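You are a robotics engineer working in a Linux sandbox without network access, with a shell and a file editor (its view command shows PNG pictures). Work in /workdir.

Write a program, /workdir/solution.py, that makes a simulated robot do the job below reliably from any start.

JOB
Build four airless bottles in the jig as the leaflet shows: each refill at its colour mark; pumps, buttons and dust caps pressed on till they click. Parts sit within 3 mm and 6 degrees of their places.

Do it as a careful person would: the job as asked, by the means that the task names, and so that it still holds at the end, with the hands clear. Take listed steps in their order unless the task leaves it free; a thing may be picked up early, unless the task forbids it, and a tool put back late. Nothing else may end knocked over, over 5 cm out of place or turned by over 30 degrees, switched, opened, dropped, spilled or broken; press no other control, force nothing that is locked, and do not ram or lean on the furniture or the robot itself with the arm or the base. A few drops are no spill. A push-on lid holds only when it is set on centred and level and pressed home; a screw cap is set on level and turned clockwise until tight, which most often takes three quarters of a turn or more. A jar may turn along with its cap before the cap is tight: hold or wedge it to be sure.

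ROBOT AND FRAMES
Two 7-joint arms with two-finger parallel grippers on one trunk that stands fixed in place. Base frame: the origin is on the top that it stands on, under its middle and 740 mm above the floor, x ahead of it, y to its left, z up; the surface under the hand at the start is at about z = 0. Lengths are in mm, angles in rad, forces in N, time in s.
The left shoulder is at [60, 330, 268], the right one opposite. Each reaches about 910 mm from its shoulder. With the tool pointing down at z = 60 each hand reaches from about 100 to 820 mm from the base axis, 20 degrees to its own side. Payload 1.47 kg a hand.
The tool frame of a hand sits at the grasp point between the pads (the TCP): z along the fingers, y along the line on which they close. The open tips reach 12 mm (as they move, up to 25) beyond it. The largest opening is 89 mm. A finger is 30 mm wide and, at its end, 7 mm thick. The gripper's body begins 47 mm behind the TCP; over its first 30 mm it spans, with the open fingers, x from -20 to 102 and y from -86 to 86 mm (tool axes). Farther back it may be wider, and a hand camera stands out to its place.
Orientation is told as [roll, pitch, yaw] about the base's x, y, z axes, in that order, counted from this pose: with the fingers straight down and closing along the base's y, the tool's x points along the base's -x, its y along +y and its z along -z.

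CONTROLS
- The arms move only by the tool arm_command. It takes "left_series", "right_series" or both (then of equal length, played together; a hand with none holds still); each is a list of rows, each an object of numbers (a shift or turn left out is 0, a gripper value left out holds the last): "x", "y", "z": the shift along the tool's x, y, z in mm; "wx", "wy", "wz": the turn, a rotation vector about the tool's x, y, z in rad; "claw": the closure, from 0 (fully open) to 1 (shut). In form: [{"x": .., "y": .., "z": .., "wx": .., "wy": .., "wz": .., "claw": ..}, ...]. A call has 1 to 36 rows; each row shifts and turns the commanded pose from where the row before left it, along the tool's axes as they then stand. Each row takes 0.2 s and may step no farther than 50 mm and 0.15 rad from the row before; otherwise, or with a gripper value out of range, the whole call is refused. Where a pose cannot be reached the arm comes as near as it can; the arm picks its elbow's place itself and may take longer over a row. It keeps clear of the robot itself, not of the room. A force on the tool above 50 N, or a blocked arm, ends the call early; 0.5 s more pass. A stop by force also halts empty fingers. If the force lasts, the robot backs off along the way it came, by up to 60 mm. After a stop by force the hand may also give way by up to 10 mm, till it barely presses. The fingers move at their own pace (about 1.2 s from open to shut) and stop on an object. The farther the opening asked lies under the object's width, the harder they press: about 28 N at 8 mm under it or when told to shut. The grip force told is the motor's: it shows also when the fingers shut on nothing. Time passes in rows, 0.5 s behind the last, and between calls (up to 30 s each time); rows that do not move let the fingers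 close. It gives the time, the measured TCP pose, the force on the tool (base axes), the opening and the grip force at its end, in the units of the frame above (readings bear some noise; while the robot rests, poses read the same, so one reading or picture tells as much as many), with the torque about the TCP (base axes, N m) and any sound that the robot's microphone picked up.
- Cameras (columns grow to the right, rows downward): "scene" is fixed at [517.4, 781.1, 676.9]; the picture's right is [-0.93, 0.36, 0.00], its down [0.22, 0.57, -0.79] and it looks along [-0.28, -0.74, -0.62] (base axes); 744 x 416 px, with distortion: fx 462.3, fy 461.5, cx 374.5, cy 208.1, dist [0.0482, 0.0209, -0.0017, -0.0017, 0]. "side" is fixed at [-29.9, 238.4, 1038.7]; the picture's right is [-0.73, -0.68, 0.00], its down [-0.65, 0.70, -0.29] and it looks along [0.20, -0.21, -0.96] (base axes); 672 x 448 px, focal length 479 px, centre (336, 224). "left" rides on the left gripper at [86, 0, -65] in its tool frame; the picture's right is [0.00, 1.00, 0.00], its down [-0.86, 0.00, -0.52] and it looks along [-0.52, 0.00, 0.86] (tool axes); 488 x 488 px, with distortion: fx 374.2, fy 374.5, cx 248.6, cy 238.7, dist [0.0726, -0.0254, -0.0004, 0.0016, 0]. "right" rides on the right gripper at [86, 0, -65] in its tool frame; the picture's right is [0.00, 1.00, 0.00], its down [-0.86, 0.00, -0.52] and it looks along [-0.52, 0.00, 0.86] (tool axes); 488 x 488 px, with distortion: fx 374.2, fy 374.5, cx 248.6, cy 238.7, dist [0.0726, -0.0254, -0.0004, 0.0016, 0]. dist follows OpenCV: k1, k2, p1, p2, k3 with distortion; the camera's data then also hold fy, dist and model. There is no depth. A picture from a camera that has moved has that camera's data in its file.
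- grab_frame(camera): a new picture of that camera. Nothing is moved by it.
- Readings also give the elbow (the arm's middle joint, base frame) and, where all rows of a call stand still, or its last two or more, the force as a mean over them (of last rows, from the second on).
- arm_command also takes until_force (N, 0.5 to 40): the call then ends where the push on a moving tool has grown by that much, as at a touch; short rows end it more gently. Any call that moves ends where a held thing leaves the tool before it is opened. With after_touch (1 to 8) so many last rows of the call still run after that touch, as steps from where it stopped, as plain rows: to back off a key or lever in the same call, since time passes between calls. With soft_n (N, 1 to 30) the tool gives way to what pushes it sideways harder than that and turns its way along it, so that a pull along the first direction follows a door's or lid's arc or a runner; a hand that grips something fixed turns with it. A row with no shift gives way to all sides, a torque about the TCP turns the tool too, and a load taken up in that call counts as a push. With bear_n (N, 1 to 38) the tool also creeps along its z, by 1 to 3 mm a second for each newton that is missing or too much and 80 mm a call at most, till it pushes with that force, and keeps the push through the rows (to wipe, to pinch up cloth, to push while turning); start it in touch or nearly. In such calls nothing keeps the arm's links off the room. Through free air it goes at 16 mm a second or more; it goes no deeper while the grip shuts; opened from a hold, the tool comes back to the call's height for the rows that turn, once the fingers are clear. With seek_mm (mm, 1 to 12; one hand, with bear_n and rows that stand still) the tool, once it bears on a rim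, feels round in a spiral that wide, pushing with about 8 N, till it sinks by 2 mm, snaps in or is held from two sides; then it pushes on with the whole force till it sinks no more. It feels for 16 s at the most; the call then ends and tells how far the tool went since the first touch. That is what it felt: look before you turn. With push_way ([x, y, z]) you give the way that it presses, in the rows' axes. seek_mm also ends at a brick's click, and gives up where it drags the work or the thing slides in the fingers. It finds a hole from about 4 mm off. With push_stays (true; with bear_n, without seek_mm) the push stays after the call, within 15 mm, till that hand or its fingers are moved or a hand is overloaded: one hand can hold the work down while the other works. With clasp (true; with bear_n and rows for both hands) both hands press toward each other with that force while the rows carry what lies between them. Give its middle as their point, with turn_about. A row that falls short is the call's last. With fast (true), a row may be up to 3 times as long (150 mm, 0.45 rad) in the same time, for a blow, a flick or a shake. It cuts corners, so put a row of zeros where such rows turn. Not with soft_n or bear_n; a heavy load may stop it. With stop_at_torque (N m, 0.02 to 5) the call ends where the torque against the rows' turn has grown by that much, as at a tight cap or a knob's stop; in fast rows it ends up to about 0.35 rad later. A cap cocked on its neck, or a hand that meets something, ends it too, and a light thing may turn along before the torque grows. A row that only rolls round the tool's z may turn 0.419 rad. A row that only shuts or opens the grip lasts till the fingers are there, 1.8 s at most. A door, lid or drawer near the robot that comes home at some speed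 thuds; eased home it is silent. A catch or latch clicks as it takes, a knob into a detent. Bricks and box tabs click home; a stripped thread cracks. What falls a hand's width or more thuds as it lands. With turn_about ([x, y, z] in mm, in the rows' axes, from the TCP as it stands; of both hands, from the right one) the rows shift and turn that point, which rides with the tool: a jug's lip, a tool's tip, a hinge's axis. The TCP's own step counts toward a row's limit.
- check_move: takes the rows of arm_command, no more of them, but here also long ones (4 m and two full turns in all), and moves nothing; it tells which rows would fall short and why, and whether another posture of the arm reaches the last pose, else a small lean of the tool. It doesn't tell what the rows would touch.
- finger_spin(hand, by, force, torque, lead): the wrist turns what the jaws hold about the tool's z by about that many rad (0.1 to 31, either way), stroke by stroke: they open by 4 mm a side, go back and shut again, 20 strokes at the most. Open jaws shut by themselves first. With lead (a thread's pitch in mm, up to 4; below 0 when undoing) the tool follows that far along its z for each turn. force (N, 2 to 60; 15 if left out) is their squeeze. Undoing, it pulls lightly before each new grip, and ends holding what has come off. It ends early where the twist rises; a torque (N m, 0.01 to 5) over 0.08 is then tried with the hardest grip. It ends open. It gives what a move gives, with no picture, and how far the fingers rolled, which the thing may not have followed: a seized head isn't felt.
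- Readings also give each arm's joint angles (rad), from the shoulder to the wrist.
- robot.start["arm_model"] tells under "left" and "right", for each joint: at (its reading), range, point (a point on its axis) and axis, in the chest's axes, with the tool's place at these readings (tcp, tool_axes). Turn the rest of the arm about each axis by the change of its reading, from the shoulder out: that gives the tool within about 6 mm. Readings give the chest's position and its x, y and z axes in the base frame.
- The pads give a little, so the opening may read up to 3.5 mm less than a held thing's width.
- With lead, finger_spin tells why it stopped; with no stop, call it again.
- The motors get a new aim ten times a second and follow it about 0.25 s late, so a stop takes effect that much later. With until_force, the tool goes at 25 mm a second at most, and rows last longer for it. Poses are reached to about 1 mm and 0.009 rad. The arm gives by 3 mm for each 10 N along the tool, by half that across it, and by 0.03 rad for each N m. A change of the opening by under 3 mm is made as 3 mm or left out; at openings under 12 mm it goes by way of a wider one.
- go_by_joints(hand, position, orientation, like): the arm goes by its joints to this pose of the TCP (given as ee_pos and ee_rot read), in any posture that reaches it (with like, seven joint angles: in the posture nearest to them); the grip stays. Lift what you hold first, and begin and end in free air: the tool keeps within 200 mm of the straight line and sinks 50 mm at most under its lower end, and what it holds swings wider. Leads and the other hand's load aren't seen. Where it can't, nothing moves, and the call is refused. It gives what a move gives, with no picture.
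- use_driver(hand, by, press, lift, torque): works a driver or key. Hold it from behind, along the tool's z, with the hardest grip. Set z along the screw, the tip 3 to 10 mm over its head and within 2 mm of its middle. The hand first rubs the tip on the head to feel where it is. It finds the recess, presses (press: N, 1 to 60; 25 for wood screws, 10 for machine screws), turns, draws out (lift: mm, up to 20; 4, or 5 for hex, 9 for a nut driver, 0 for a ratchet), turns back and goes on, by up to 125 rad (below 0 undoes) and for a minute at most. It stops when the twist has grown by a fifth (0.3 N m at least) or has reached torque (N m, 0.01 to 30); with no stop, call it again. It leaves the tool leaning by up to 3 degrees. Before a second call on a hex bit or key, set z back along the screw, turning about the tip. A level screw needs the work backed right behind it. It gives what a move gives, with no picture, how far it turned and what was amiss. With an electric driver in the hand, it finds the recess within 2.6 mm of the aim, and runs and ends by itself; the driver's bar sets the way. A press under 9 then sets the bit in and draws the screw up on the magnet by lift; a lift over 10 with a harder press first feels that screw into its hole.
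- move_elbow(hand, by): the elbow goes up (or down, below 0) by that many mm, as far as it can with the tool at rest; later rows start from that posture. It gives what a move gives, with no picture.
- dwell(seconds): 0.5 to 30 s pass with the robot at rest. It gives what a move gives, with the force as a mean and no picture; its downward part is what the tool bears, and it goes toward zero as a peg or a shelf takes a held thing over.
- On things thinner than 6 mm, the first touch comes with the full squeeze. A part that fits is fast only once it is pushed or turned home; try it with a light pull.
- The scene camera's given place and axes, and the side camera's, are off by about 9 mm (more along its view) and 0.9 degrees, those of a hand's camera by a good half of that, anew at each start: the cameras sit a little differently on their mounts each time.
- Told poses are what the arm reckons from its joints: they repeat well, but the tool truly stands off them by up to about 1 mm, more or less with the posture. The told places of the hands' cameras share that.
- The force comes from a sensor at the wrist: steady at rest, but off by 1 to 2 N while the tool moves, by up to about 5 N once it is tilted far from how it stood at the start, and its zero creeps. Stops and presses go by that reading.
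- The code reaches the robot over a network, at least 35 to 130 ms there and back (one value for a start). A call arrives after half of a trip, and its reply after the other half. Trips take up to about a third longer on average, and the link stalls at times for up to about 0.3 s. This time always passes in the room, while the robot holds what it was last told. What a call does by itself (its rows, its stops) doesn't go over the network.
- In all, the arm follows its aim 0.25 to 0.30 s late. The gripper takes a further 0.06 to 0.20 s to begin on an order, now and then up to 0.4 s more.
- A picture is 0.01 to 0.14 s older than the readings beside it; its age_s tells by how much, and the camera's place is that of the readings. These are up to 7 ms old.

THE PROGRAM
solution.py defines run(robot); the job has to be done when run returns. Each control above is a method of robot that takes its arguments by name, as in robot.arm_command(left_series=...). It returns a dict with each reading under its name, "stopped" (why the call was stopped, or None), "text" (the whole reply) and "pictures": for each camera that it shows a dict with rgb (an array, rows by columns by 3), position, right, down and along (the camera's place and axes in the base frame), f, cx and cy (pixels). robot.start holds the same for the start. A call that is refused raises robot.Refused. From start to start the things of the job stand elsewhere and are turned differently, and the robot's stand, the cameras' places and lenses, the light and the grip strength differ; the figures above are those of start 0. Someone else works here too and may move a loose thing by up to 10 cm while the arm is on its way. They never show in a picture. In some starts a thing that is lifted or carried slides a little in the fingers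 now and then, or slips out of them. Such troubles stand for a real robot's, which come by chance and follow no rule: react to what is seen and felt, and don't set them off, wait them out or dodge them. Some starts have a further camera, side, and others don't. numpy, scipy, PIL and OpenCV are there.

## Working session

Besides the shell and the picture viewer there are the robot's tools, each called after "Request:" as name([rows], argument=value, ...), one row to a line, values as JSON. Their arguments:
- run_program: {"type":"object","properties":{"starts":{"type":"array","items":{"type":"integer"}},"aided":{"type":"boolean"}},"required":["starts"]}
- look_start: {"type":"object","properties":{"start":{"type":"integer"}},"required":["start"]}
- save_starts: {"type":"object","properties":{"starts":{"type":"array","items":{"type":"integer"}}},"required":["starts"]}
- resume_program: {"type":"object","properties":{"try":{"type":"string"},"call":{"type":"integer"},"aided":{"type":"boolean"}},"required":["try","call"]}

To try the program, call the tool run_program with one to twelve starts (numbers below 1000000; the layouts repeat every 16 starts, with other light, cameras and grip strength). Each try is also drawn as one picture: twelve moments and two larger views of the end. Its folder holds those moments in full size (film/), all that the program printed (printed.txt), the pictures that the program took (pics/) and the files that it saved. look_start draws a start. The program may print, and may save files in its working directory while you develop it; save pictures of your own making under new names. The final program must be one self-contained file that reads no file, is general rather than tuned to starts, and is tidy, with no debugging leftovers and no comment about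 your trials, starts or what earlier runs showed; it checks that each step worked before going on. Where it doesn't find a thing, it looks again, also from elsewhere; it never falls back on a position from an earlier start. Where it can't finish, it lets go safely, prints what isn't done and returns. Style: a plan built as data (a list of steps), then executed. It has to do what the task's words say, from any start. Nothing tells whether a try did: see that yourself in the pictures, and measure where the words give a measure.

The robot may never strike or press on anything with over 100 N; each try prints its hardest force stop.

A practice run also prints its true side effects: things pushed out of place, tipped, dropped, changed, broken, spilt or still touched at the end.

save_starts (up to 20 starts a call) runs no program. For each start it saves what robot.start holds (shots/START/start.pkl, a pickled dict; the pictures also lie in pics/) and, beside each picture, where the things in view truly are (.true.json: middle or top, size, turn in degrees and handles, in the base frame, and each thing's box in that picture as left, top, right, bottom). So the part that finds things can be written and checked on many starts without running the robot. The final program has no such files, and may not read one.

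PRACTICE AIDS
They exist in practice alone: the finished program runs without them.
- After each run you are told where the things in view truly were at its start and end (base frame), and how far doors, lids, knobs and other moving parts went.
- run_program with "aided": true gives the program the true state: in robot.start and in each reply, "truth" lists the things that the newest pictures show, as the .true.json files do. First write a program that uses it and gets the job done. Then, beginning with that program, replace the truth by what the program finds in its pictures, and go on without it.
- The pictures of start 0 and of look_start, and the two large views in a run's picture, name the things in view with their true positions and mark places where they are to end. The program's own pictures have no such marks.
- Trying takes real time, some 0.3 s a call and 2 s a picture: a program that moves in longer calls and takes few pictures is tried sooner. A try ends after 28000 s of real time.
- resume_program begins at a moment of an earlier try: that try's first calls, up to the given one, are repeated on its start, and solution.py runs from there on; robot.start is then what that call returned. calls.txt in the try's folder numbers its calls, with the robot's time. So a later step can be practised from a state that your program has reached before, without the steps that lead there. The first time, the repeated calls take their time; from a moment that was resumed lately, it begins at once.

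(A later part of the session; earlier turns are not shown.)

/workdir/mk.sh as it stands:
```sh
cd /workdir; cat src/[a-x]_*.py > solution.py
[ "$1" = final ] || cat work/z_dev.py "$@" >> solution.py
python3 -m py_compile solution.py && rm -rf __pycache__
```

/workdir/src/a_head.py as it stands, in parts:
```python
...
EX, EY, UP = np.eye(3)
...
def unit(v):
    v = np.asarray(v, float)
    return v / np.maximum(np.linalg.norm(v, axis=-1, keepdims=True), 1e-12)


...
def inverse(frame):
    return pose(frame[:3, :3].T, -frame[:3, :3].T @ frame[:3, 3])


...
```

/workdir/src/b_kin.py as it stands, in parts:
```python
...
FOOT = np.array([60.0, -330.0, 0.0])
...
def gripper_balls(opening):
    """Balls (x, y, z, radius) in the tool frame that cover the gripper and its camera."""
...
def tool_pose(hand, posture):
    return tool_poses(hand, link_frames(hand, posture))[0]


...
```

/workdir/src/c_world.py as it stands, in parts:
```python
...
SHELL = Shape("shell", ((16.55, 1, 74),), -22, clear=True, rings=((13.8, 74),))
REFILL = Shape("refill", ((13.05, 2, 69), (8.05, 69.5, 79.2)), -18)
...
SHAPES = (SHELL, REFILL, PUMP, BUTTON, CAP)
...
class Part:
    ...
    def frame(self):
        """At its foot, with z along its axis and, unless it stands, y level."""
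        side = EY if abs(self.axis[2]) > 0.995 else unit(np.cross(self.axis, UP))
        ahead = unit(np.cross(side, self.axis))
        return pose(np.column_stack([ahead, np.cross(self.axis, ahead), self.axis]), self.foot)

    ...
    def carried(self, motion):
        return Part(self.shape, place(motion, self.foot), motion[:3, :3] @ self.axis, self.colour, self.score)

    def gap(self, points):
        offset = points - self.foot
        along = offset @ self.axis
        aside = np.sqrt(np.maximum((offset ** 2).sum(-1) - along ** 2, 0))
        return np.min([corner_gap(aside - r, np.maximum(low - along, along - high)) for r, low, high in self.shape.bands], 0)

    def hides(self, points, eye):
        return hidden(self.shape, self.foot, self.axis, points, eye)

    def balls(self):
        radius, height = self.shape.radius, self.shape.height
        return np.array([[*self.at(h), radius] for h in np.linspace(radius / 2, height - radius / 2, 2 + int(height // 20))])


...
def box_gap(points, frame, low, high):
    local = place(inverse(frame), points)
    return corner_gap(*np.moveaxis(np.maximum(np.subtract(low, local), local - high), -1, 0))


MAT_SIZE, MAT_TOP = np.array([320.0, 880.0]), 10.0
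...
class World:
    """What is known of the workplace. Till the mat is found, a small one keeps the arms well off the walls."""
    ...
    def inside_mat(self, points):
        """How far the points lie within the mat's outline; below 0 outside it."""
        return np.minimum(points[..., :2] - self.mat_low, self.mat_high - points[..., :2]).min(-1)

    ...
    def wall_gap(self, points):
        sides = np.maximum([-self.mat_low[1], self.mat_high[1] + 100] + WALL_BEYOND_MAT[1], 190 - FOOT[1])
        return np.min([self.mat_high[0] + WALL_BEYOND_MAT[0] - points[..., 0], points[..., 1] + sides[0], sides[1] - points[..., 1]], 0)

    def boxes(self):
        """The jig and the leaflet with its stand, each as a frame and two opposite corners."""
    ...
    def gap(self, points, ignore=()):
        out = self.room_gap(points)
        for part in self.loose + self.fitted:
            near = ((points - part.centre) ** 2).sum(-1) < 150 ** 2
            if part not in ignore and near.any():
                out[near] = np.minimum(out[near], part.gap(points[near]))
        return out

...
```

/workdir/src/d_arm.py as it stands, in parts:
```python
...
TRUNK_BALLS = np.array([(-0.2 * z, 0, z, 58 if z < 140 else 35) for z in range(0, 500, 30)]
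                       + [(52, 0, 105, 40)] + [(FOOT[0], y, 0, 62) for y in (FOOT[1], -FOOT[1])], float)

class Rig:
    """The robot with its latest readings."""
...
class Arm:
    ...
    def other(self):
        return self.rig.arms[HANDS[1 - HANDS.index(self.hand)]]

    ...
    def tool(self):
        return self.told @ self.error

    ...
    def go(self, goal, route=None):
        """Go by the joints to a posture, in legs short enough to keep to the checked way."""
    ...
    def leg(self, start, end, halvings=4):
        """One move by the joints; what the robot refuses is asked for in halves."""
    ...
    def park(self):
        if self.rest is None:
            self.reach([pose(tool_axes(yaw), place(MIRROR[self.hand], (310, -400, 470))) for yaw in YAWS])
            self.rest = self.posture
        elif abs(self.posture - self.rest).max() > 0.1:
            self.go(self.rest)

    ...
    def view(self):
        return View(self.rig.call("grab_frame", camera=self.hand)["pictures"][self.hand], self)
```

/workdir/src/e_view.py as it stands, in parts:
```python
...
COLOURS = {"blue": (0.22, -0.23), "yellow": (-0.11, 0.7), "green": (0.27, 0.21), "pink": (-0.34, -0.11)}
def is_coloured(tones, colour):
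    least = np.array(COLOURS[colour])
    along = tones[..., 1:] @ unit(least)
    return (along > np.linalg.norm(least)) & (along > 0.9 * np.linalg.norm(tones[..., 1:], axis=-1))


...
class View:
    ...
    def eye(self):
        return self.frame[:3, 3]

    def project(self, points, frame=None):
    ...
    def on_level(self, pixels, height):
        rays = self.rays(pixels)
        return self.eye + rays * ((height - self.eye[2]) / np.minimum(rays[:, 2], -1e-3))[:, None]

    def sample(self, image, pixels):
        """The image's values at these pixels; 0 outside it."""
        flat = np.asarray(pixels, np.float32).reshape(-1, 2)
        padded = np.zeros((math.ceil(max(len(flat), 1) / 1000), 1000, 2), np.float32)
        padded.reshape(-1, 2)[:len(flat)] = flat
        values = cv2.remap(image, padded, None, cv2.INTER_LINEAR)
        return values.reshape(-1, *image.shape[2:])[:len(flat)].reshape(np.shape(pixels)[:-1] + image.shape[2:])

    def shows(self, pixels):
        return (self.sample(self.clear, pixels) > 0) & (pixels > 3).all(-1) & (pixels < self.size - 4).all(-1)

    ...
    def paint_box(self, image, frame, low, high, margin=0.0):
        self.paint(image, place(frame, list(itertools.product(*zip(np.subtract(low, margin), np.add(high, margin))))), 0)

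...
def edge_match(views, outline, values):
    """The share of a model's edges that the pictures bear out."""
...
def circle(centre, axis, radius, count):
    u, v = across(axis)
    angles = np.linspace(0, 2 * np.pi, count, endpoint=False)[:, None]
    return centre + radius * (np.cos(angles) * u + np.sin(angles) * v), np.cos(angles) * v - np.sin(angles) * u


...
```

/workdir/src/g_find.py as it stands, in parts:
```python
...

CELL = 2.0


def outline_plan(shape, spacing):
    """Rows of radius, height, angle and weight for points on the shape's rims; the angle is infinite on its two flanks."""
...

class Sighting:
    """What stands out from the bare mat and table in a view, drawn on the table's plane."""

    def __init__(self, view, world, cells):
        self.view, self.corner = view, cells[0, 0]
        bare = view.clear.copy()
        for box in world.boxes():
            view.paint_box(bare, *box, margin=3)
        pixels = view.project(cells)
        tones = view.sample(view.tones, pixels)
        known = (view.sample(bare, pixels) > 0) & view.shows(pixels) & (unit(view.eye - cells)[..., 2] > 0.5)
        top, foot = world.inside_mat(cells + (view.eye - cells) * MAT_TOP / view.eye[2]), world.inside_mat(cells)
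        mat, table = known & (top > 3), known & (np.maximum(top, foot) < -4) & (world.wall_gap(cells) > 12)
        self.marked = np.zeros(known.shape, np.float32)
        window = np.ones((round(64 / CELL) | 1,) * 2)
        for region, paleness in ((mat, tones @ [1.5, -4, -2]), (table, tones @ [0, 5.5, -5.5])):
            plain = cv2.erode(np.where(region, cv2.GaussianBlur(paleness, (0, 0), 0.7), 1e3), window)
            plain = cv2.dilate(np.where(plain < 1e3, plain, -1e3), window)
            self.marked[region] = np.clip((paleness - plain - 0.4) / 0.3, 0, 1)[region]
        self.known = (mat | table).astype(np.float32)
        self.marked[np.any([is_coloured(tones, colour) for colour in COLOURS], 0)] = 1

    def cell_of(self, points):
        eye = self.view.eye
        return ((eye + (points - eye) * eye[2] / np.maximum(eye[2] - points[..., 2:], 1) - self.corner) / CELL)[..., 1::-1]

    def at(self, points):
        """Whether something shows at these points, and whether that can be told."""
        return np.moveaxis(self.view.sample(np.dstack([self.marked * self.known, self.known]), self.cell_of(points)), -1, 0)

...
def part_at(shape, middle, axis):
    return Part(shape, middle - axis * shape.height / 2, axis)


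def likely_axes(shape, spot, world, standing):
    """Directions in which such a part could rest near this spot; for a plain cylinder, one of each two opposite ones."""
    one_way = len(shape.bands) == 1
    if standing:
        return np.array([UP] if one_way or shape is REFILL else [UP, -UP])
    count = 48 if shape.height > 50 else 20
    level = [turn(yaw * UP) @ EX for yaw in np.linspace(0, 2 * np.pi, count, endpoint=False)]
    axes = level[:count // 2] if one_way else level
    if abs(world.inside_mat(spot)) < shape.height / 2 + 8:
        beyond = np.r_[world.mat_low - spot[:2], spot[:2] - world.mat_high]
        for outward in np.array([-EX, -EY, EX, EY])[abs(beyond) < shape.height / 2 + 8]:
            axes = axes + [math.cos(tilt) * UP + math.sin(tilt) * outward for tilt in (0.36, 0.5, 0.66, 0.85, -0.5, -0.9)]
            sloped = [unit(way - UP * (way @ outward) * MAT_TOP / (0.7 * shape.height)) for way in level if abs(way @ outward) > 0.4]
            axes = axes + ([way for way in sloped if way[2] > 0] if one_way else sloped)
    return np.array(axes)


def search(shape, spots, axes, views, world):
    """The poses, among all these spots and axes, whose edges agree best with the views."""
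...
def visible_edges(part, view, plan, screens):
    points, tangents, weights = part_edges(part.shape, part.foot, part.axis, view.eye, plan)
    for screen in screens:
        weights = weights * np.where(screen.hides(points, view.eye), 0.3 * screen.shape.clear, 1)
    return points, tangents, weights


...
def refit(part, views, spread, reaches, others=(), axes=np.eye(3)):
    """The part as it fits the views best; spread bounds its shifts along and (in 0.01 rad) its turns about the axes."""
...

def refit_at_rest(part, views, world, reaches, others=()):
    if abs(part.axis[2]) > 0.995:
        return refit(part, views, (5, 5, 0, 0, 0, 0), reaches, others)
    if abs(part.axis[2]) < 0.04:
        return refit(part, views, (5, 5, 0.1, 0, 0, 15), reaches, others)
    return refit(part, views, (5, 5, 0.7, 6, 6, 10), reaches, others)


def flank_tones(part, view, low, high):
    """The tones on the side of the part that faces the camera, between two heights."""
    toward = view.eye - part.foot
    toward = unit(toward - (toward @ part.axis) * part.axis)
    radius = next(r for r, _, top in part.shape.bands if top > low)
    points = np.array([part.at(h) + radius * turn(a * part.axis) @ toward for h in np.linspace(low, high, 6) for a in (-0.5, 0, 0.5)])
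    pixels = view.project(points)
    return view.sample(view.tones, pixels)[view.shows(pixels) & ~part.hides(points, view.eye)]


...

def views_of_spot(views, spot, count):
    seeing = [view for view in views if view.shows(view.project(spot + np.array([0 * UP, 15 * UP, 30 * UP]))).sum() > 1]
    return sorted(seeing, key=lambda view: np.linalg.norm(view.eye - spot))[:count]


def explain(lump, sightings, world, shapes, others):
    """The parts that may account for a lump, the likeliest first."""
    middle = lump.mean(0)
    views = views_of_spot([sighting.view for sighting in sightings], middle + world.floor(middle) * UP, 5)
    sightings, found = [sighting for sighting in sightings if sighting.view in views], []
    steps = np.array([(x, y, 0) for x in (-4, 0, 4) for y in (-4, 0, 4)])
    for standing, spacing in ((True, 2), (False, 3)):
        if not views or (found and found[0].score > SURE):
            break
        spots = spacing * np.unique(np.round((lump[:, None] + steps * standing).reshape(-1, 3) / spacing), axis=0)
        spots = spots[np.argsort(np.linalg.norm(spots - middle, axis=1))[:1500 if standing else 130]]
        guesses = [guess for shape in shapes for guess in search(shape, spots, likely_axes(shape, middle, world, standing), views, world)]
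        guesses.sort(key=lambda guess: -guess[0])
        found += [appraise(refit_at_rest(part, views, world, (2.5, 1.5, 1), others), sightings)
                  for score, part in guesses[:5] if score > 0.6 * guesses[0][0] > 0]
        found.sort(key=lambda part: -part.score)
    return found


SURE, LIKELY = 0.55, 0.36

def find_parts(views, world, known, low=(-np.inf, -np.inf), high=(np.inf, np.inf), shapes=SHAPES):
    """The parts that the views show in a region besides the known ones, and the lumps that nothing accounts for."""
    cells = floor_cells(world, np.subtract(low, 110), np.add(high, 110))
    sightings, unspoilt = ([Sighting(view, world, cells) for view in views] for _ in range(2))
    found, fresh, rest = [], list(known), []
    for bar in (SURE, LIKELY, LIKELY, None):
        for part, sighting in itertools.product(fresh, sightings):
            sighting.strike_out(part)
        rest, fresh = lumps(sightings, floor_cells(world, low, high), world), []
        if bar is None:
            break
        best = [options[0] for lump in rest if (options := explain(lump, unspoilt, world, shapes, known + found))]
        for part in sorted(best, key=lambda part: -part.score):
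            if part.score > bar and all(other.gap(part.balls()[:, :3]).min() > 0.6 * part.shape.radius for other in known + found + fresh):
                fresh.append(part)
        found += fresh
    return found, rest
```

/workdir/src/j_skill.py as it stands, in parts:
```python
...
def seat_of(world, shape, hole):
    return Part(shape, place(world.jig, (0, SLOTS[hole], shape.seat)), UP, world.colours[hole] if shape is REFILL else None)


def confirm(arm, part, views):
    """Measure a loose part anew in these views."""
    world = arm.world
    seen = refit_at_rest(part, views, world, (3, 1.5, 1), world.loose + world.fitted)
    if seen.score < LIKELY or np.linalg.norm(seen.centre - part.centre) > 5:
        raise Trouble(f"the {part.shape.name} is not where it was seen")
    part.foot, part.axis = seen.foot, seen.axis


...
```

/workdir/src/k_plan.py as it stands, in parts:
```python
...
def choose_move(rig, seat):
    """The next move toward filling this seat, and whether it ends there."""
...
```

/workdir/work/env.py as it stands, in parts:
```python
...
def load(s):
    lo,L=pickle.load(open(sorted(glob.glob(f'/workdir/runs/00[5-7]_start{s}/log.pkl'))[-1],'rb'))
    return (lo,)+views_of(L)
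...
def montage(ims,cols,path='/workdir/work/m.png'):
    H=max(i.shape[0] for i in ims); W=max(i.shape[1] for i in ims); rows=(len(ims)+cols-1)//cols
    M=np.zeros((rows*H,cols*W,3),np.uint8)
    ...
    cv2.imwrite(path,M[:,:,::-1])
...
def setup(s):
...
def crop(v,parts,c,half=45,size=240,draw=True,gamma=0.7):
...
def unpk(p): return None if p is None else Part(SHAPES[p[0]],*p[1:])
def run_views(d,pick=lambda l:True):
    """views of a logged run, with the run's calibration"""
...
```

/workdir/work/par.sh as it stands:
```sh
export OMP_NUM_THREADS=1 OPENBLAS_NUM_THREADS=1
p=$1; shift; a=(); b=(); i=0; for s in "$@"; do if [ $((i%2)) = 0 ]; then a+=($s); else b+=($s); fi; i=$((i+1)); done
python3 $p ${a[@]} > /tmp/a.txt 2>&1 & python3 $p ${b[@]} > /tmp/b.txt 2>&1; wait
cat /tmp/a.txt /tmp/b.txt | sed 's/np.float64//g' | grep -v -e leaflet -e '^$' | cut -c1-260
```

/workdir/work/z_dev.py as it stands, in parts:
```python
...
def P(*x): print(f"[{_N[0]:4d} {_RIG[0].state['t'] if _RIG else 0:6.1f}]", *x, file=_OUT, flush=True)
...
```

```bash
cd /workdir && python3 - <<'E'
p='src/g_find.py'; s=open(p).read()
s=s.replace('''CELL = 2.0
''','''CELL = 2.0
PALE_ON_MAT, PALE_ON_TABLE = np.array([1.5, -4, -2]), np.array([0, 5.5, -5.5])     # how a white or clear part changes the tones
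''')
a=s.index("        top, foot = world.inside_mat(cells + (view.eye"); b=s.index("        self.marked[np.any(")
s=s[:a]+'''        self.marked, self.known = np.zeros((2, *known.shape), np.float32)
        window = np.ones((round(64 / CELL) | 1,) * 2)
        for region, paleness in zip(known & grounds(world, view.eye, cells), (tones @ PALE_ON_MAT, tones @ PALE_ON_TABLE)):
            plain = cv2.erode(np.where(region, cv2.GaussianBlur(paleness, (0, 0), 0.7), 1e3), window)
            plain = cv2.dilate(np.where(cv2.blur(1.0 * region, window.shape) > 0.36, plain, -1e3), window)
            region &= plain > -1e3
            self.marked[region], self.known[region] = np.clip((paleness - plain - 0.4) / 0.3, 0, 1)[region], 1
'''+s[b:]
s=s.replace('''class Sighting:''','''def grounds(world, eye, points):
    """Whether the mat, and whether the table, lies behind these points as seen from the eye."""
    top, foot = (eye + (points - eye) * (eye[2] - height) / np.maximum(eye[2] - points[..., 2:], 1) for height in (MAT_TOP, 0))
    return np.array([world.inside_mat(top) > 3, (np.maximum(world.inside_mat(top), world.inside_mat(foot)) < -4) & (world.wall_gap(foot) > 12)])


class Sighting:''')
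s=s.replace("if abs(world.inside_mat(spot)) < shape.height / 2 + 8:","if abs(world.inside_mat(spot)) < shape.height / 2 + 22:").replace("[abs(beyond) < shape.height / 2 + 8]","[abs(beyond) < shape.height / 2 + 22]")
s=s.replace('''def views_of_spot(''','''def thinness_of_ends(part, view, world):
    """How much less pale than its flank a clear part shows where one looks through its lower, and its upper end, each with a weight."""
    inner = np.concatenate([circle(part.at(h), part.axis, r, r + 2)[0] for h in np.linspace(0, part.shape.height, 9) for r in (3, 7, 10)])
    way, pixels = inner - view.eye, view.project(inner)
    off = np.array([np.linalg.norm(view.eye - end + way * ((end - view.eye) @ part.axis / (way @ part.axis + 1e-9))[:, None], axis=1)
                    for end in (part.foot, part.at(part.shape.height))])
    through, past = off < part.shape.radius - 4.5, off > part.shape.radius + 1.5
    behind = inner + way * 0.3
    shown = view.shows(pixels) & (np.min([box_gap(np.linspace(inner, view.on_level(pixels, 5), 4), *box) for box in world.boxes()], (0, 1)) > 3)
    shown &= ~np.any([other.hides(behind, view.eye) for other in world.loose + world.fitted if np.linalg.norm(other.centre - part.centre) > 15], 0)
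    out = []
    for ground, pale in zip(shown & grounds(world, view.eye, inner), (PALE_ON_MAT, PALE_ON_TABLE)):
        paleness, flank = view.sample(view.tones, pixels) @ pale, ground & past.all(0)
        for end in (0, 1):
            face = ground & through[end] & past[1 - end]
            if min(face.sum(), flank.sum()) > 5:
                out.append((end, np.median(paleness[flank]) - np.median(paleness[face]), min(face.sum(), flank.sum()), pale[0]>0))
    return out


def views_of_spot(''')
open(p,'w').write(s)
E
cat > work/t_end.py <<'E'
exec(open('/workdir/work/env.py').read())
import collections
acc=collections.defaultdict(list)
def add(tag,p,vs,W):
    for v in vs:
        for end,d,n,mat in thinness_of_ends(p,v,W): acc[(tag,'mat' if mat else 'table','open' if (end==1)==(p.shape is SHELL) else 'shut')].append(d)
for s in (0,2,3,4,5,7,8,11,12,13):
    W,arms,V=setup(s); W.loose=[unpk(p) for p in pickle.load(open(f'/workdir/work/parts{s}.pkl','rb'))]
    for p in W.loose:
        if p.shape.clear and p.upright: add(p.shape.name+' far',refit_at_rest(p,views_of_spot(V,p.centre,5),W,(2,1)),views_of_spot(V,p.centre,5),W)
for d in ('020_start9','020_start5','020_start0','016_start1','021_start1'):
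    W,rig,V=run_views(d,lambda l:l['held'] is None and l['loose'] and not l['fitted']); W.loose=[unpk(p) for p in V[-1 if d[-1] in '01' and d[2]!='6' else 0].log['loose']]
    for p in W.loose:
        vs=[v for v in views_of_spot(V,p.centre,5) if np.linalg.norm(v.eye-p.centre)<260]
        if p.shape.clear and vs:
            p=refit_at_rest(p,vs,W,(3,2,1))
            if p.score<.5: continue
            if p.upright: add(p.shape.name+' near',p,vs,W)
            else: print(d,p.shape.name,p.centre,p.axis,[(e,round(float(x),2),int(n),'m' if m else 't') for v in vs for e,x,n,m in thinness_of_ends(p,v,W)])
for k in sorted(acc): print(k,len(acc[k]),np.percentile(acc[k],[0,10,50,90,100]))
E
python3 work/t_end.py
```

```text
020_start9 dust cap [168.06  50.76  20.7 ] [-0.34 -0.05  0.94] [(0, 0.29, 51, 't'), (1, -0.4, 51, 't')]
020_start9 shell [130.88 232.07  16.25] [0.98 0.19 0.  ] [(0, 0.84, 26, 't'), (1, -0.09, 26, 't'), (0, 0.55, 26, 't'), (1, -0.06, 30, 't'), (0, 0.49, 24, 't'), (1, 0.43, 26, 't')]
020_start5 dust cap [ 164.06 -127.27   16.4 ] [1. 0. 0.] [(0, 0.19, 49, 't'), (0, 0.25, 50, 't'), (1, 0.4, 45, 't'), (0, 0.25, 50, 't'), (1, 0.4, 45, 't')]
020_start5 dust cap [ 538.74 -155.72   16.27] [-0.98  0.2   0.  ] [(0, 0.02, 41, 't'), (1, 0.6, 41, 't'), (0, 0.38, 26, 't'), (1, 0.38, 26, 't'), (0, 0.14, 26, 't'), (1, 0.39, 37, 't')]
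('dust cap far', 'mat', 'open') 2 [0.43 0.43 0.44 0.45 0.45]
('dust cap far', 'mat', 'shut') 2 [-0.41 -0.4  -0.39 -0.37 -0.37]
('dust cap near', 'mat', 'open') 1 [0.53 0.53 0.53 0.53 0.53]
('dust cap near', 'mat', 'shut') 1 [-0.41 -0.41 -0.41 -0.41 -0.41]
('shell far', 'mat', 'open') 67 [0.14 0.26 0.33 0.45 0.55]
('shell far', 'mat', 'shut') 93 [-0.66 -0.23 -0.06  0.04  0.1 ]
('shell far', 'table', 'open') 7 [0.23 0.24 0.39 0.53 0.58]
('shell far', 'table', 'shut') 9 [-0.48 -0.44 -0.16  0.04  0.14]
('shell near', 'mat', 'open') 32 [-0.41  0.19  0.39  0.55  0.69]
('shell near', 'mat', 'shut') 33 [-0.56 -0.21 -0.08  0.01  0.04]
('shell near', 'table', 'open') 5 [0.33 0.34 0.39 0.43 0.44]
('shell near', 'table', 'shut') 6 [-0.29 -0.29 -0.22 -0.15 -0.15]
```

```bash
cd /workdir && python3 - <<'E'
p='src/g_find.py'; s=open(p).read()
a=s.index('def thinness_of_ends'); b=s.index('def views_of_spot')
s=s[:a]+'''def thinness_of_ends(part, view, world, others):
    """For each end of a clear part, how far the view suggests that it is open: through an open end one looks through one wall less."""
    inner = np.concatenate([circle(part.at(h), part.axis, r, r + 2)[0] for h in np.linspace(0, part.shape.height, 9) for r in (3, 7, 10)])
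    way, pixels = inner - view.eye, view.project(inner)
    off = np.array([np.linalg.norm(view.eye - end + way * ((end - view.eye) @ part.axis / (way @ part.axis + 1e-9))[:, None], axis=1)
                    for end in (part.foot, part.at(part.shape.height))])
    through, past = off < part.shape.radius - 4.5, off > part.shape.radius + 1.5
    sight_lines = np.linspace(inner, view.on_level(pixels, 5), 4)
    shown = view.shows(pixels) & np.all([box_gap(sight_lines, *box) > 3 for box in world.boxes()], (0, 1))
    shown &= ~np.any([other.hides(sight_lines[-1], view.eye) for other in others if other is not part], 0)
    out = np.zeros(2)
    for ground, pale in zip(shown & grounds(world, view.eye, inner), (PALE_ON_MAT, PALE_ON_TABLE)):
        paleness = view.sample(view.tones, pixels) @ pale
        lower, upper, flank = (np.median(paleness[ground & group]) if (ground & group).sum() > 5 else np.nan
                               for group in (through[0] & past[1], through[1] & past[0], past.all(0)))
        halfway = flank - 0.17 if np.isnan(lower + upper) else (lower + upper) / 2
        out += np.nan_to_num(np.clip(halfway - np.array([lower, upper]), -0.3, 0.3))
    return out


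def socket_in_ends(part, view):
    """For each end of a button, how far the view suggests that it has the dark socket."""
    out = np.zeros(2)
    for i, (end, outward) in enumerate(((part.foot, -part.axis), (part.at(part.shape.height), part.axis))):
        middle, ring = (view.project(circle(end, outward, radius, 12)[0]) for radius in (1.5, 7.5))
        if unit(view.eye - end) @ outward > 0.35 and view.shows(ring).all():
            darkness = np.median(view.sample(view.tones, ring)[:, 0]) - view.sample(view.tones, middle)[:, 0].mean()
            out[i] = np.clip(3 * (darkness - 0.08), -0.3, 0.3)
    return out


def right_way_round(part, views, world, others):
    """A plain cylinder with its lower end told from its upper one. In doubt it stands upright, or has toppled away from the mat."""
    if len(part.shape.bands) > 1:
        return part
    lower, upper = sum(thinness_of_ends(part, view, world, others) if part.shape.clear else socket_in_ends(part, view) for view in views)
    outward = (world.inside_mat(part.centre - part.axis) - world.inside_mat(part.centre + part.axis)) / 2 * (world.inside_mat(part.centre) < 0)
    part.evidence = (upper - lower if part.shape is SHELL else lower - upper)
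    if (upper - lower if part.shape is SHELL else lower - upper) + 0.3 * part.axis[2] + 0.25 * outward < 0:
        part.foot, part.axis = part.at(part.shape.height), -part.axis
    return part


'''+s[b:]
s=s.replace('''        for part in sorted(best, key=lambda part: -part.score):
            if part.score > bar and all(other.gap(part.balls()[:, :3]).min() > 0.6 * part.shape.radius for other in known + found + fresh):
                fresh.append(part)
        found += fresh
    return found, rest''','''        for part in sorted(best, key=lambda part: -part.score):
            if part.score > bar and all(other.gap(part.balls()[:, :3]).min() > 0.6 * part.shape.radius for other in known + found + fresh):
                fresh.append(part)
        found += fresh
    return [right_way_round(part, views_of_spot(views, part.centre, 5), world, known + found) for part in found], rest''')
s=s.replace("SURE, LIKELY = 0.55, 0.36","SURE, LIKELY = 0.64, 0.42")
open(p,'w').write(s)
E
sed -i 's/\*notes)$/*notes,"flip",*[f"{p.shape.name}{np.int32(p.centre)}{p.axis.round(1)}{p.evidence:.1f}" for p in F if hasattr(p,"evidence") and (p.evidence<-0.05 or not p.upright)])/' work/t_find.py; bash work/par.sh work/t_find.py 0 1 2 3 4 5 6 7 8 9 10 11 12 13 15
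```

```text
0 44444 62 78 71 81 70 rest flip dust cap[ 528 -157   16][1. 0. 0.]1.2
2 44444 74 80 72 80 71 rest flip
4 44444 71 76 73 80 83 rest [201 443  78] [ 557 -497   40] flip button[ 527 -125   11][ 1.  -0.2 -0. ]0.0
6 44444 67 64 73 82 78 rest [540 149 541] [ 527 -365   32] flip
8 44444 79 78 76 73 66 rest [ 133 -344   28] [147 360  28] [306  -4  74] [450 -14  40] flip dust cap[105 -48  16][-1. -0. -0.]-1.4
10 44444 70 77 73 85 80 rest [ 526 -217   67] flip button[ 176 -365   12][-0.5 -0.   0.9]0.3
12 44444 64 77 77 87 79 rest flip
15 44554 75 80 48 50 71 rest [133  17  78] [183  -3  54] flip button[ 128 -351   11][-1.  0. -0.]0.0
1 44444 62 78 71 84 67 rest flip
3 34445 67 79 60 85 52 rest [521 355 153] BAD shell[447 127  47] t0 missed flip dust cap[446 126  26][0. 0. 1.]-0.1 dust cap[ 539 -195   16][ 1. -0.  0.]1.8
5 44444 67 82 73 82 67 rest [526 337 128] flip dust cap[ 539 -155   16][ 1.  -0.2 -0. ]-0.5 dust cap[ 164 -127   16][-1.  0. -0.]-1.4
7 44444 70 69 73 80 74 rest flip button[ 531 -309   11][1. 0. 0.]0.0
9 44444 56 57 72 82 72 rest [295 434 197] flip dust cap[167  50  20][-0.3 -0.   0.9]2.0 shell[131 231  16][1.  0.2 0. ]0.3
11 44444 67 81 67 85 64 rest [196 244  86] [349  59  43] flip dust cap[ 161 -283   16][-1. -0. -0.]-0.7 dust cap[ 530 -288   16][ 1. -0.  0.]1.2
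13 44454 73 72 73 43 70 rest [300  75  35] [ 445 -229   66] flip dust cap[ 495 -230   16][ 1.  -0.1  0. ]1.2 button[129 363  11][-1.  0. -0.]0.0
```

```bash
cd /workdir && python3 - <<'E'
p='src/g_find.py'; s=open(p).read()
a=s.index("        window = np.ones((round(64"); b=s.index("    def cell_of")
s=s[:a]+'''        window, coloured = np.ones((round(64 / CELL) | 1,) * 2), np.any([is_coloured(tones, colour) for colour in COLOURS], 0)
        for region, paleness in zip(known & grounds(world, view.eye, cells), (tones @ PALE_ON_MAT, tones @ PALE_ON_TABLE)):
            bare = region & ~ndimage.binary_dilation(coloured, iterations=3)
            plain = cv2.erode(np.where(bare, cv2.GaussianBlur(paleness, (0, 0), 0.7), 1e3), window)
            plain = cv2.dilate(np.where(cv2.blur(1.0 * bare, window.shape) > 0.33, plain, -1e3), window)
            region &= (plain > -1e3) | coloured
            self.marked[region], self.known[region] = np.clip((paleness - plain - 0.4) / 0.3, 0, 1)[region], 1
        self.marked[coloured] = 1

'''+s[b:]
s=s.replace("        bare = view.clear.copy()\n        for box in world.boxes():\n            view.paint_box(bare, *box, margin=3)","        unhidden = view.clear.copy()\n        for box in world.boxes():\n            view.paint_box(unhidden, *box, margin=3)").replace("known = (view.sample(bare, pixels) > 0)","known = (view.sample(unhidden, pixels) > 0)")
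open(p,'w').write(s)
p='src/d_arm.py'; s=open(p).read()
s=s.replace("[(FOOT[0], y, 0, 62)","[(FOOT[0], y, 3, 66)")
open(p,'w').write(s)
E
sed -i 's/^for s,c,sh,ax in .*/for s,c,sh,ax in eval(sys.argv[1]):/' work/t_dbg.py; python3 work/t_dbg.py "[(3,(447,127,47),SHELL,UP)]";  bash work/par.sh work/t_find.py 3 4 5 6 8 13 15 11 | sed 's/flip.*//'
```

```text
== 3 true fit shell[446.5 126.7  47. ][0. 0. 1.] 0.75 appraised shell[446.5 126.7  47. ][0. 0. 1.] 0.75
 lump [454.47 130.02   0.  ] 481 [425. 109.   0.] [491. 147.   0.]
   guess 0.29 shell[448. 128.  47.][0. 0. 1.] 0.00 0.07 shell[436. 120.  47.][0. 0. 1.] 0.00
   guess 0.14 shell[459.  141.   31.4][-0.7  -0.7   0.14] 0.00 0.14 shell[462.  138.   26.5][0.79 0.61 0.  ] 0.00
  shell[447.6 127.6  47. ][0. 0. 1.] 0.46 dust cap[447.3 127.4  26.4][0. 0. 1.] 0.43 shell[462.1 138.4  26.5][0.79 0.61 0.  ] 0.35
3 34445 66 79 60 85 52 rest BAD shell[447 127  47] t0 missed 
5 44444 67 82 73 82 67 rest 
8 44444 79 78 76 73 66 rest [306  -4  74] 
15 44444 75 80 74 69 71 rest [133  17  78] [183  -3  50] 
4 44444 71 76 73 80 83 rest [ 557 -497   40] 
6 44444 67 64 73 82 78 rest 
13 44444 73 72 73 71 70 rest [300  75  34] [ 446 -230   56] 
11 44444 66 81 67 85 64 rest [196 241  53] [349  59  43] 
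```

```bash
cd /workdir && cat > work/v8.py <<'E'
exec(open('/workdir/work/env.py').read())
ims=[]
for s,c,sh,m in ((3,(446.5,126.7,47),SHELL,(454,130,10)),(9,(326.5,430.9,50),REFILL,(300,432,10))):
    W,arms,V=setup(s); p=part_at(sh,np.array(c),UP); p.foot[2]=10
    vs=views_of_spot(V,np.array(m,float),5); plan=outline_plan(sh,3.5)
    print([(v.arm.hand,v.tag,round(edge_match([v],lambda v,x:visible_edges(p,v,plan,[]),0),2)) for v in vs])
    ims+=[crop(v,[p],p.centre,55,240) for v in vs]+[np.zeros((240,240,3),np.uint8)]*(5-len(vs))
montage(ims,5)
E
python3 work/v8.py
```

```text
[('left', 'jig', np.float64(0.71)), ('left', 'jig', np.float64(0.79)), ('right', 'jig', np.float64(0.68)), ('right', 'jig', np.float64(0.71)), ('left', 'jig', np.float64(0.72))]
[('left', 'survey', np.float64(0.76)), ('left', 'survey', np.float64(0.79)), ('left', 'survey', np.float64(0.84)), ('left', 'survey', np.float64(0.82))]
```

```bash
cd /workdir && python3 - <<'E'
p='src/g_find.py'; s=open(p).read()
a=s.index("def refit_at_rest"); b=s.index("def flank_tones")
s=s[:a]+'''def refit_at_rest(part, views, world, others=()):
    """The part as it fits the views best within a few mm of where it is taken to rest."""
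    steps = np.arange(-4.5, 4.6, 0.75)
    _, near = search(part.shape, part.centre + [(x, y, 0) for x in steps for y in steps], part.axis[None], views, world)[0]
    near.colour = part.colour
    spread = (5, 5, 0, 0, 0, 0) if abs(part.axis[2]) > 0.995 else (5, 5, 0.1, 0, 0, 15) if abs(part.axis[2]) < 0.04 else (5, 5, 0.7, 6, 6, 10)
    return max((refit(start, views, spread, (2.5, 1.5, 1), others) for start in (near, part)), key=lambda fit: fit.score)


'''+s[b:]
s=s.replace("refit_at_rest(part, views, world, (2.5, 1.5, 1), others)","refit_at_rest(part, views, world, others)")
open(p,'w').write(s)
E
sed -i 's/refit_at_rest(part, views, world, (3, 1.5, 1), world/refit_at_rest(part, views, world, world/' src/j_skill.py
time bash work/par.sh work/t_find.py 0 1 2 3 4 5 6 7 8 9 10 11 12 13 15 | sed 's/flip.*//'
```

```text
0 44444 66 78 72 82 73 rest 
2 44444 74 81 73 80 71 rest 
4 44444 71 76 73 80 83 rest [ 557 -497   40] 
6 44444 68 79 73 83 78 rest 
8 44444 79 78 76 79 68 rest [306  -4  74] 
10 44444 75 78 73 85 80 rest [ 527 -218   60] 
12 44444 64 77 77 87 79 rest 
15 44444 76 80 75 69 71 rest [133  17  78] [183  -3  50] 
1 44444 62 79 71 84 67 rest 
3 44444 67 80 72 85 55 rest 
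5 44444 67 82 74 83 67 rest 
7 44444 70 70 75 81 76 rest 
9 44444 61 82 73 82 74 rest 
11 44444 66 81 75 85 68 rest [196 241  53] [349  59  43] 
13 44444 74 74 73 71 70 rest [300  75  34] [ 446 -230   56] 
real	1m31.828s
user	2m53.125s
sys	0m1.720s
```

```bash
cd /workdir
cat > work/t_plan.py <<'E'
exec(open('/workdir/work/env.py').read())
import os,copy
class Sim:
    class Refused(Exception): pass
    def __init__(s,st): s.start=st
    def go_by_joints(s,hand,position,orientation,like): return {hand+'_joint angles':like,hand+'_ee_pos':position,hand+'_ee_rot':orientation,'stopped':None}
D=lambda p:f"{p.shape.name}{np.int32(p.centre)}{'' if p.upright else p.axis.round(1)}"
def make(s):
    d,m,order=pickle.load(open(f'/workdir/work/cache{s}.pkl','rb')); W=World(*d); W.colours=order
    W.loose=[unpk(p) for p in pickle.load(open(f'/workdir/work/parts{s}.pkl','rb'))]
    st=pickle.load(open(f'/workdir/shots/{s}/start.pkl','rb')); rig=Rig(Sim(st),W)
    for a in rig.arms.values(): a.park()
    return W,rig
def bring(rig,seat,notes,only=None):
    W=rig.world
    for k in range(5):
        t=time.time()
        try: m=choose_move(rig,seat) if only is None else next_move(rig,[only],seat)
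        except Trouble as e: notes.append(f'FAIL {e} '+' '.join(D(p) for p in ([only] if only else W.loose) if p.shape is seat.shape and p.colour==seat.colour)); return
        m,final=m; a=m.arm; q=np.array([m.above_pick,m.above_goal]); flag=''
        try:
            a.go(m.above_pick); rig.state[a.hand+'_grip_width']=2*m.part.shape.radius; a.held=m.part.carried(inverse(m.part.frame@m.at_pick)); W.loose.remove(m.part); a.go(m.above_goal)
        except NoWay as e: flag=' NOROUTE '+str(a.held is not None)
        a.held=None
        if m.part in W.loose: W.loose.remove(m.part)
        if q[:,5].min()<-.7 or q[:,3].max()>2.95 or abs(q[:,4]).max()>2.4: flag+=f' q{q.round(1).tolist()}'
        if not final or flag or not m.part.upright or time.time()-t>12 or m.at_pick[2,2]>-.99: notes.append(f"{a.hand[0]} {D(m.part)} {'seat' if final else 'up' if m.goal.upright else 'lay'} p{np.degrees(np.arccos(-m.at_pick[2,2])):.0f} o{m.opening-2*m.part.shape.radius:.0f} {time.time()-t:.0f}s{flag}")
        if final: W.fitted.append(seat); return
        m.goal.colour=m.part.colour; m.goal.score=.8; W.loose.append(m.goal); only=only and m.goal
    notes.append('FAIL loops')
if __name__=='__main__' and len(sys.argv)>1 and sys.argv[1].isdigit():
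  for s in map(int,sys.argv[1:]):
    W,rig=make(s); notes=[]
    for p in W.loose:
        if s==9 and p.shape is SHELL and not p.upright: p.foot,p.axis=p.at(74),-p.axis
    for shape in SHAPES:
        for hole in range(4): bring(rig,seat_of(W,shape,hole),notes)
    for n in notes: print(s,n)
E
time bash work/par.sh work/t_plan.py 0 1 2 3 4 5 6 7 8 9 10 11 12 13 15
```

```text
/workdir/work/t_plan.py:27: RuntimeWarning: invalid value encountered in arccos
  if not final or flag or not m.part.upright or time.time()-t>12 or m.at_pick[2,2]>-.99: notes.append(f"{a.hand[0]} {D(m.part)} {'seat' if final else 'up' if m.goal.upright else 'lay'} p{np.degrees(np.arccos(-m.at_pick[2,2])):.0f} o{m.opening-2*m.part.shape.ra
0 l shell[167 250  37] seat p0 o18 1s q[[1.7, -0.9, -0.6, 2.8, 2.7, -1.2, -2.7], [0.9, -0.6, -0.2, 2.7, -0.1, 1.1, -1.3]]
0 l refill[138 419  13][-1.  0.  0.] lay p90 o18 1s q[[0.6, -0.9, -0.7, 2.9, 2.5, -1.1, 0.4], [-0.4, -0.9, -0.2, 3.0, -0.2, 1.0, -2.5]]
0 l refill[233 428  23][-0.5 -0.9  0. ] up p54 o18 1s q[[3.0, 0.6, -2.6, 3.0, 2.6, -0.6, 1.8], [1.1, 0.3, -0.8, 2.3, -0.2, 1.6, 2.7]]
0 r pump[ 174 -269   23][-0.4  0.   0.9] seat p23 o18 8s q[[1.1, -0.4, 0.1, 2.8, 2.8, -1.0, -2.7], [1.1, 0.2, 0.1, 2.0, -0.3, 0.6, -2.5]]
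0 r dust cap[ 528 -157   16][1. 0. 0.] up p60 o18 1s
2 l refill[162 262  39] seat pnan o18 1s q[[1.6, -0.9, -0.5, 2.8, 2.7, -1.2, -1.5], [1.2, -0.4, -0.3, 2.4, -0.1, 1.1, -1.4]]
2 l pump[170 -51  22][-0.4 -0.   0.9] seat p11 o18 0s
2 r button[ 206 -377   18] seat p0 o18 0s q[[0.9, -0.7, -0.8, 2.8, 2.6, -1.0, -0.4], [1.1, 0.1, -0.0, 1.9, 0.0, 1.2, 0.0]]
4 l button[ 527 -125   11][ 1.  -0.2 -0. ] lay p90 o9 1s
4 l button[393 -83  21][1. 0. 0.] lay p90 o18 1s
4 l button[393 -83  21][1. 0. 0.] lay p90 o18 1s
4 l button[393 -83  21][1. 0. 0.] lay p90 o18 1s
4 l button[393 -83  21][0.5 0.9 0. ] lay p90 o18 1s
4 FAIL loops
6 l refill[569 163  13][ 1. -0.  0.] lay p90 o9 0s
6 l refill[409  68  23][ 0.5 -0.9  0. ] up p54 o18 0s
6 r pump[ 203 -273   27] seat p0 o18 0s q[[1.8, -0.9, -0.8, 2.8, 2.4, -1.1, 2.0], [1.3, -0.4, -0.4, 2.4, -0.1, 1.1, 2.3]]
6 r button[ 202 -162   18] seat p0 o18 1s q[[0.7, -0.9, 0.2, 3.0, 0.2, 1.0, 2.0], [0.6, -0.7, -0.0, 2.6, -0.0, 1.2, 1.9]]
6 r button[ 520 -392    8] seat p23 o18 0s
6 r dust cap[ 170 -425   16] seat p0 o18 0s q[[0.6, -0.9, -0.8, 2.8, 2.5, -1.1, 0.4], [0.7, -0.4, 0.1, 2.4, 0.1, 1.1, -0.2]]
8 l refill[163 376  49] seat p11 o18 2s q[[0.9, -0.7, -0.6, 2.7, 2.7, -1.3, 0.1], [0.9, -0.7, -0.1, 2.7, 0.1, 1.1, -1.4]]
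8 r pump[120 156  22][-0.3 -0.   0.9] seat p0 o18 1s
8 r dust cap[106 -48  16][-1. -0. -0.] lay p90 o9 1s
8 l dust cap[ 343 -197   26][-0.5 -0.9  0. ] up p54 o18 1s
10 l pump[ 172 -119   22][-0.4  0.   0.9] seat p0 o18 1s
10 r button[ 176 -365   12][-0.5 -0.   0.9] up p54 o18 9s
10 r dust cap[ 204 -228   26] seat p0 o18 0s q[[2.0, -0.8, -0.9, 2.7, 2.5, -1.1, 2.4], [1.2, -0.5, -0.3, 2.4, -0.2, 1.2, 2.3]]
12 l shell[161 209  37] seat p0 o18 1s q[[2.0, -0.8, -0.7, 2.7, 2.6, -1.2, -0.6], [1.1, -0.5, -0.3, 2.6, -0.2, 1.0, -0.9]]
12 l refill[170 339  39] seat p11 o18 2s q[[1.0, -1.0, -0.7, 2.7, 2.8, -1.3, 1.7], [1.1, -0.4, -0.1, 2.5, -0.3, 1.0, 1.4]]
12 r pump[ 234 -342   27] seat p0 o18 1s q[[-1.2, -0.6, 0.8, 2.7, -2.6, -0.9, -2.7], [0.6, 0.1, 0.5, 2.0, -0.1, 1.1, -2.8]]
12 r button[ 220 -245   18] seat p0 o18 0s q[[1.9, -0.8, -0.9, 2.8, 2.4, -1.1, -2.4], [1.1, -0.5, -0.3, 2.4, -0.1, 1.2, -2.2]]
15 r button[ 159 -276   18] seat p11 o18 2s q[[1.7, -0.6, -0.6, 2.8, 2.7, -1.0, -0.1], [1.1, -0.7, -0.3, 2.6, -0.0, 1.3, -1.8]]
15 r dust cap[ 263 -310   26] seat p0 o18 1s q[[0.7, -1.1, -0.6, 3.0, -0.6, 1.3, -1.5], [1.0, -0.5, 0.0, 2.5, 0.0, 1.2, -1.1]]
15 r dust cap[ 263 -386   26] seat p0 o18 0s q[[0.2, -1.0, -0.5, 3.0, -0.4, 1.2, -1.2], [1.0, -0.3, 0.1, 2.3, 0.0, 1.1, -1.0]]
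/workdir/work/t_plan.py:27: RuntimeWarning: invalid value encountered in arccos
  if not final or flag or not m.part.upright or time.time()-t>12 or m.at_pick[2,2]>-.99: notes.append(f"{a.hand[0]} {D(m.part)} {'seat' if final else 'up' if m.goal.upright else 'lay'} p{np.degrees(np.arccos(-m.at_pick[2,2])):.0f} o{m.opening-2*m.part.shape.ra
1 l shell[164 223  37] seat p0 o18 1s q[[1.9, -0.8, -0.6, 2.7, 2.7, -1.2, -0.7], [1.2, -0.2, -0.2, 2.4, -0.1, 1.0, -0.8]]
1 r button[ 206 -268   18] seat p0 o18 1s q[[1.8, -0.9, -0.9, 2.8, 2.4, -1.1, 2.6], [0.9, -0.7, -0.2, 2.6, -0.2, 1.3, 0.8]]
1 r dust cap[ 195 -472   26] seat p0 o18 0s q[[-0.1, -1.3, -0.7, 3.0, -0.7, 1.4, -0.2], [0.9, -0.4, -0.0, 2.4, -0.0, 1.1, -0.2]]
3 l shell[157 267  37] seat pnan o18 1s q[[1.5, -0.9, -0.5, 2.8, 2.8, -1.2, -1.5], [0.7, -0.8, -0.2, 2.8, -0.2, 1.1, -1.5]]
3 l refill[174 407  39] seat p0 o18 0s q[[0.6, -0.9, -0.6, 2.8, 2.6, -1.3, -1.7], [0.6, -0.6, 0.0, 2.6, 0.0, 1.1, -1.4]]
3 r pump[166 103  22][-0.3  0.   1. ] seat p0 o18 1s
3 r dust cap[ 539 -195   16][ 1. -0.  0.] up p60 o18 1s
5 l refill[555 358  13][ 1. -0.  0.] lay p90 o9 1s
5 l refill[424 109  23][ 0.5 -0.9  0. ] up p54 o18 0s
5 r pump[ 169 -203   17] seat p0 o18 1s q[[2.2, -0.8, -0.9, 2.8, 2.5, -1.1, -1.2], [1.4, 0.4, -0.3, 1.5, 0.1, 1.2, -1.3]]
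5 l dust cap[ 164 -127   16][-1.  0. -0.] up p54 o18 0s
5 r dust cap[ 539 -155   16][ 1.  -0.2 -0. ] up p60 o18 1s
7 l pump[175  22  23][-0.4 -0.   0.9] seat p11 o18 0s
7 r button[ 220 -310   18] seat pnan o18 1s q[[1.4, -0.8, -0.8, 2.8, 2.5, -1.0, 2.4], [1.3, -0.3, -0.3, 2.3, -0.1, 1.1, 2.1]]
7 r button[ 531 -309   11][1. 0. 0.] lay p90 o18 0s
7 r button[ 425 -214   21][1. 0. 0.] lay p90 o18 0s
7 r button[ 361 -198   21][1. 0. 0.] lay p90 o18 1s
7 r button[ 409 -166   21][1. 0. 0.] lay p90 o18 0s
7 r button[ 329 -198   21][1. 0. 0.] lay p90 o18 1s
7 FAIL loops
7 r dust cap[ 277 -333   26] seat p0 o18 0s q[[0.2, -0.9, -0.2, 3.0, -0.2, 1.1, 0.2], [1.0, -0.3, -0.0, 2.3, -0.0, 1.1, -0.4]]
7 r dust cap[ 211 -369   26] seat p0 o18 1s q[[0.9, -0.7, -0.7, 2.8, 2.6, -1.0, 0.1], [0.9, -0.1, 0.2, 2.1, 0.0, 1.1, -0.8]]
9 r shell[131 232  16][1.  0.2 0. ] up p60 o18 1s
9 l pump[165 106  17] seat p11 o9 0s
9 r dust cap[167  50  20][-0.3 -0.   0.9] seat p11 o18 0s
11 r pump[170 -25  22][-0.3  0.   0.9] seat p11 o18 0s
11 r dust cap[ 533 -288   16][ 1. -0.  0.] up p60 o18 3s
11 r dust cap[ 161 -283   16][-1. -0. -0.] lay p90 o9 3s q[[1.3, -0.9, -0.2, 3.0, -0.4, 1.6, -1.9], [0.6, -0.9, -0.3, 3.0, -0.3, 1.1, -1.5]]
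11 r dust cap[ 264 -262   26][-0.5  0.9  0. ] up p54 o18 0s q[[0.9, -0.7, 0.1, 3.0, -0.5, 1.2, -0.9], [-0.4, 0.2, 0.3, 2.3, 0.5, 1.5, -2.7]]
13 l refill[ 97 412  13][-1.  -0.1  0. ] lay p90 o18 1s q[[0.3, -1.0, -1.0, 2.8, 2.6, -1.2, -0.0], [-0.5, -0.9, -0.4, 3.0, -0.4, 1.1, -2.7]]
13 l refill[182 478  23][-0.5 -0.9  0. ] lay p90 o18 1s q[[-0.5, -1.0, -0.5, 3.0, -0.4, 1.1, -2.7], [-0.5, -1.0, -0.5, 3.0, -0.4, 1.1, -2.7]]
13 l refill[182 478  23][-0.5 -0.9  0. ] lay p90 o18 1s q[[-0.5, -1.0, -0.5, 3.0, -0.4, 1.1, -2.7], [-0.5, -1.0, -0.5, 3.0, -0.4, 1.1, -2.7]]
13 l refill[182 478  23][-0.5 -0.9  0. ] lay p90 o18 1s q[[-0.5, -1.0, -0.5, 3.0, -0.4, 1.1, -2.7], [-0.5, -1.0, -0.5, 3.0, -0.4, 1.1, -2.7]]
13 l refill[182 478  23][-0.5 -0.9  0. ] lay p90 o18 1s q[[-0.5, -1.0, -0.5, 3.0, -0.4, 1.1, -2.7], [-0.5, -1.0, -0.5, 3.0, -0.4, 1.1, -2.7]]
13 FAIL loops
13 r button[112  52   8] seat p11 o18 0s
13 r dust cap[ 117 -173   16] seat p0 o18 1s q[[2.5, -0.8, -0.8, 2.8, 2.5, -1.1, -0.9], [1.9, -0.1, -0.7, 2.1, -0.1, 1.1, -0.9]]
13 l dust cap[ 495 -230   16][ 1.  -0.1  0. ] lay p90 o18 2s
13 r dust cap[ 358 -177   26][ 0.5 -0.9  0. ] seat p23 o18 0s
real	1m42.653s
user	3m7.168s
sys	0m1.127s
```

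```bash
cd /workdir && cat > work/x3.py <<'E'

def _try(arm, q):
    try: arm.leg(arm.posture, np.array(q, float), 0); return True
    except NoWay: return False
def _sweep(arm, a, b, n, tag):
    try: arm.go(np.array(a, float))
    except Trouble as e: P('PROBE', tag, 'no start', e); return
    for q in np.linspace(a, b, n + 1)[1:]:
        if not _try(arm, q): break
    c, r, l = arm.balls(arm.posture, gripper_balls(arm.opening)); c = c[0]; D = np.linalg.norm(c[:, None] - c, axis=-1) - r[:, None] - r
    P('PROBE', tag, 'asked', q, 'got', arm.posture, arm.tool[:3, 3].round(), {(i, j): round(D[np.ix_(l == i, l == j)].min()) for i in range(8) for j in range(i + 2, 8) if D[np.ix_(l == i, l == j)].min() < 40 and (i, j) != (0, 2)})
    way = arm.tool[:3, :3].T @ (tool_pose(arm.hand, np.array(b, float))[:3, 3] - arm.tool[:3, 3]); way = 30 * unit(way)
    P('PROBE   check', arm.rig.robot.check_move(**{arm.hand + '_series': [dict(zip('xyz', way.tolist()))]})['text'][:330].replace('\n', ' '))
    for q in np.linspace(arm.posture, a, 4)[1:]: _try(arm, q)
def _run(robot):
    rig = Rig(robot, World()); W = rig.world
    for a in rig.arms.values(): a.park()
    arm = rig.arms['left']
    _sweep(arm, [0.3, -0.6, 0, 1.9, 0, -0.3, 0], [0.3, -0.6, 0, 1.9, 0, -1.62, 0], 22, 'J6')
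    _sweep(arm, [0.0, -0.9, 0, 2.6, 0, 0.9, 0], [0.0, -1.5, 0, 3.15, 0, 0.9, 0], 22, 'J4')
    _sweep(arm, [1.38, -0.72, -0.35, 2.69, 2.34, -0.81, 1.52], [1.62, -0.92, -0.54, 2.81, 2.95, -1.37, 1.68], 16, 'flip')
    _sweep(arm, [0.6, -0.8, -0.6, 2.7, 2.4, -0.8, -1.7], [0.6, -0.95, -0.6, 2.85, 2.7, -1.5, -1.7], 16, 'flip2')
    _sweep(arm, [0.0, -0.9, 0, 2.6, 0, 1.3, 0], [0.0, -1.3, 0, 2.9, 0, 2.4, 0], 22, 'curl')
    _sweep(arm, [0.0, -0.9, 0, 2.6, 0, 1.3, 1.57], [0.0, -1.3, 0, 2.9, 0, 2.4, 1.57], 22, 'curl2')
E
bash mk.sh work/x3.py; python3 - <<'E'
exec(open('/workdir/work/env.py').read())
for a,b in (([0.3,-0.6,0,1.9,0,-0.3,0],[0.3,-0.6,0,1.9,0,-1.62,0]),([0.0,-0.9,0,2.6,0,0.9,0],[0.0,-1.5,0,3.15,0,0.9,0]),([1.38,-0.72,-0.35,2.69,2.34,-0.81,1.52],[1.62,-0.92,-0.54,2.81,2.95,-1.37,1.68]),([0.6,-0.8,-0.6,2.7,2.4,-0.8,-1.7],[0.6,-0.95,-0.6,2.85,2.7,-1.5,-1.7]),([0.0,-0.9,0,2.6,0,1.3,0],[0.0,-1.3,0,2.9,0,2.4,0])):
    print(tool_pose('left',np.array(a,float))[:3,3],tool_pose('left',np.array(b,float))[:3,3])
E
```

```text
[398.07 225.42 903.11] [ 95.7  318.96 916.22]
[405.15 330.   351.59] [319.78 330.   228.7 ]
[307.93 189.8  223.57] [ 95.51 297.58 202.71]
[309.56 428.09 190.17] [ 89.14 411.12 199.26]
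[322.83 330.   290.28] [ -0.84 330.   245.53]
```

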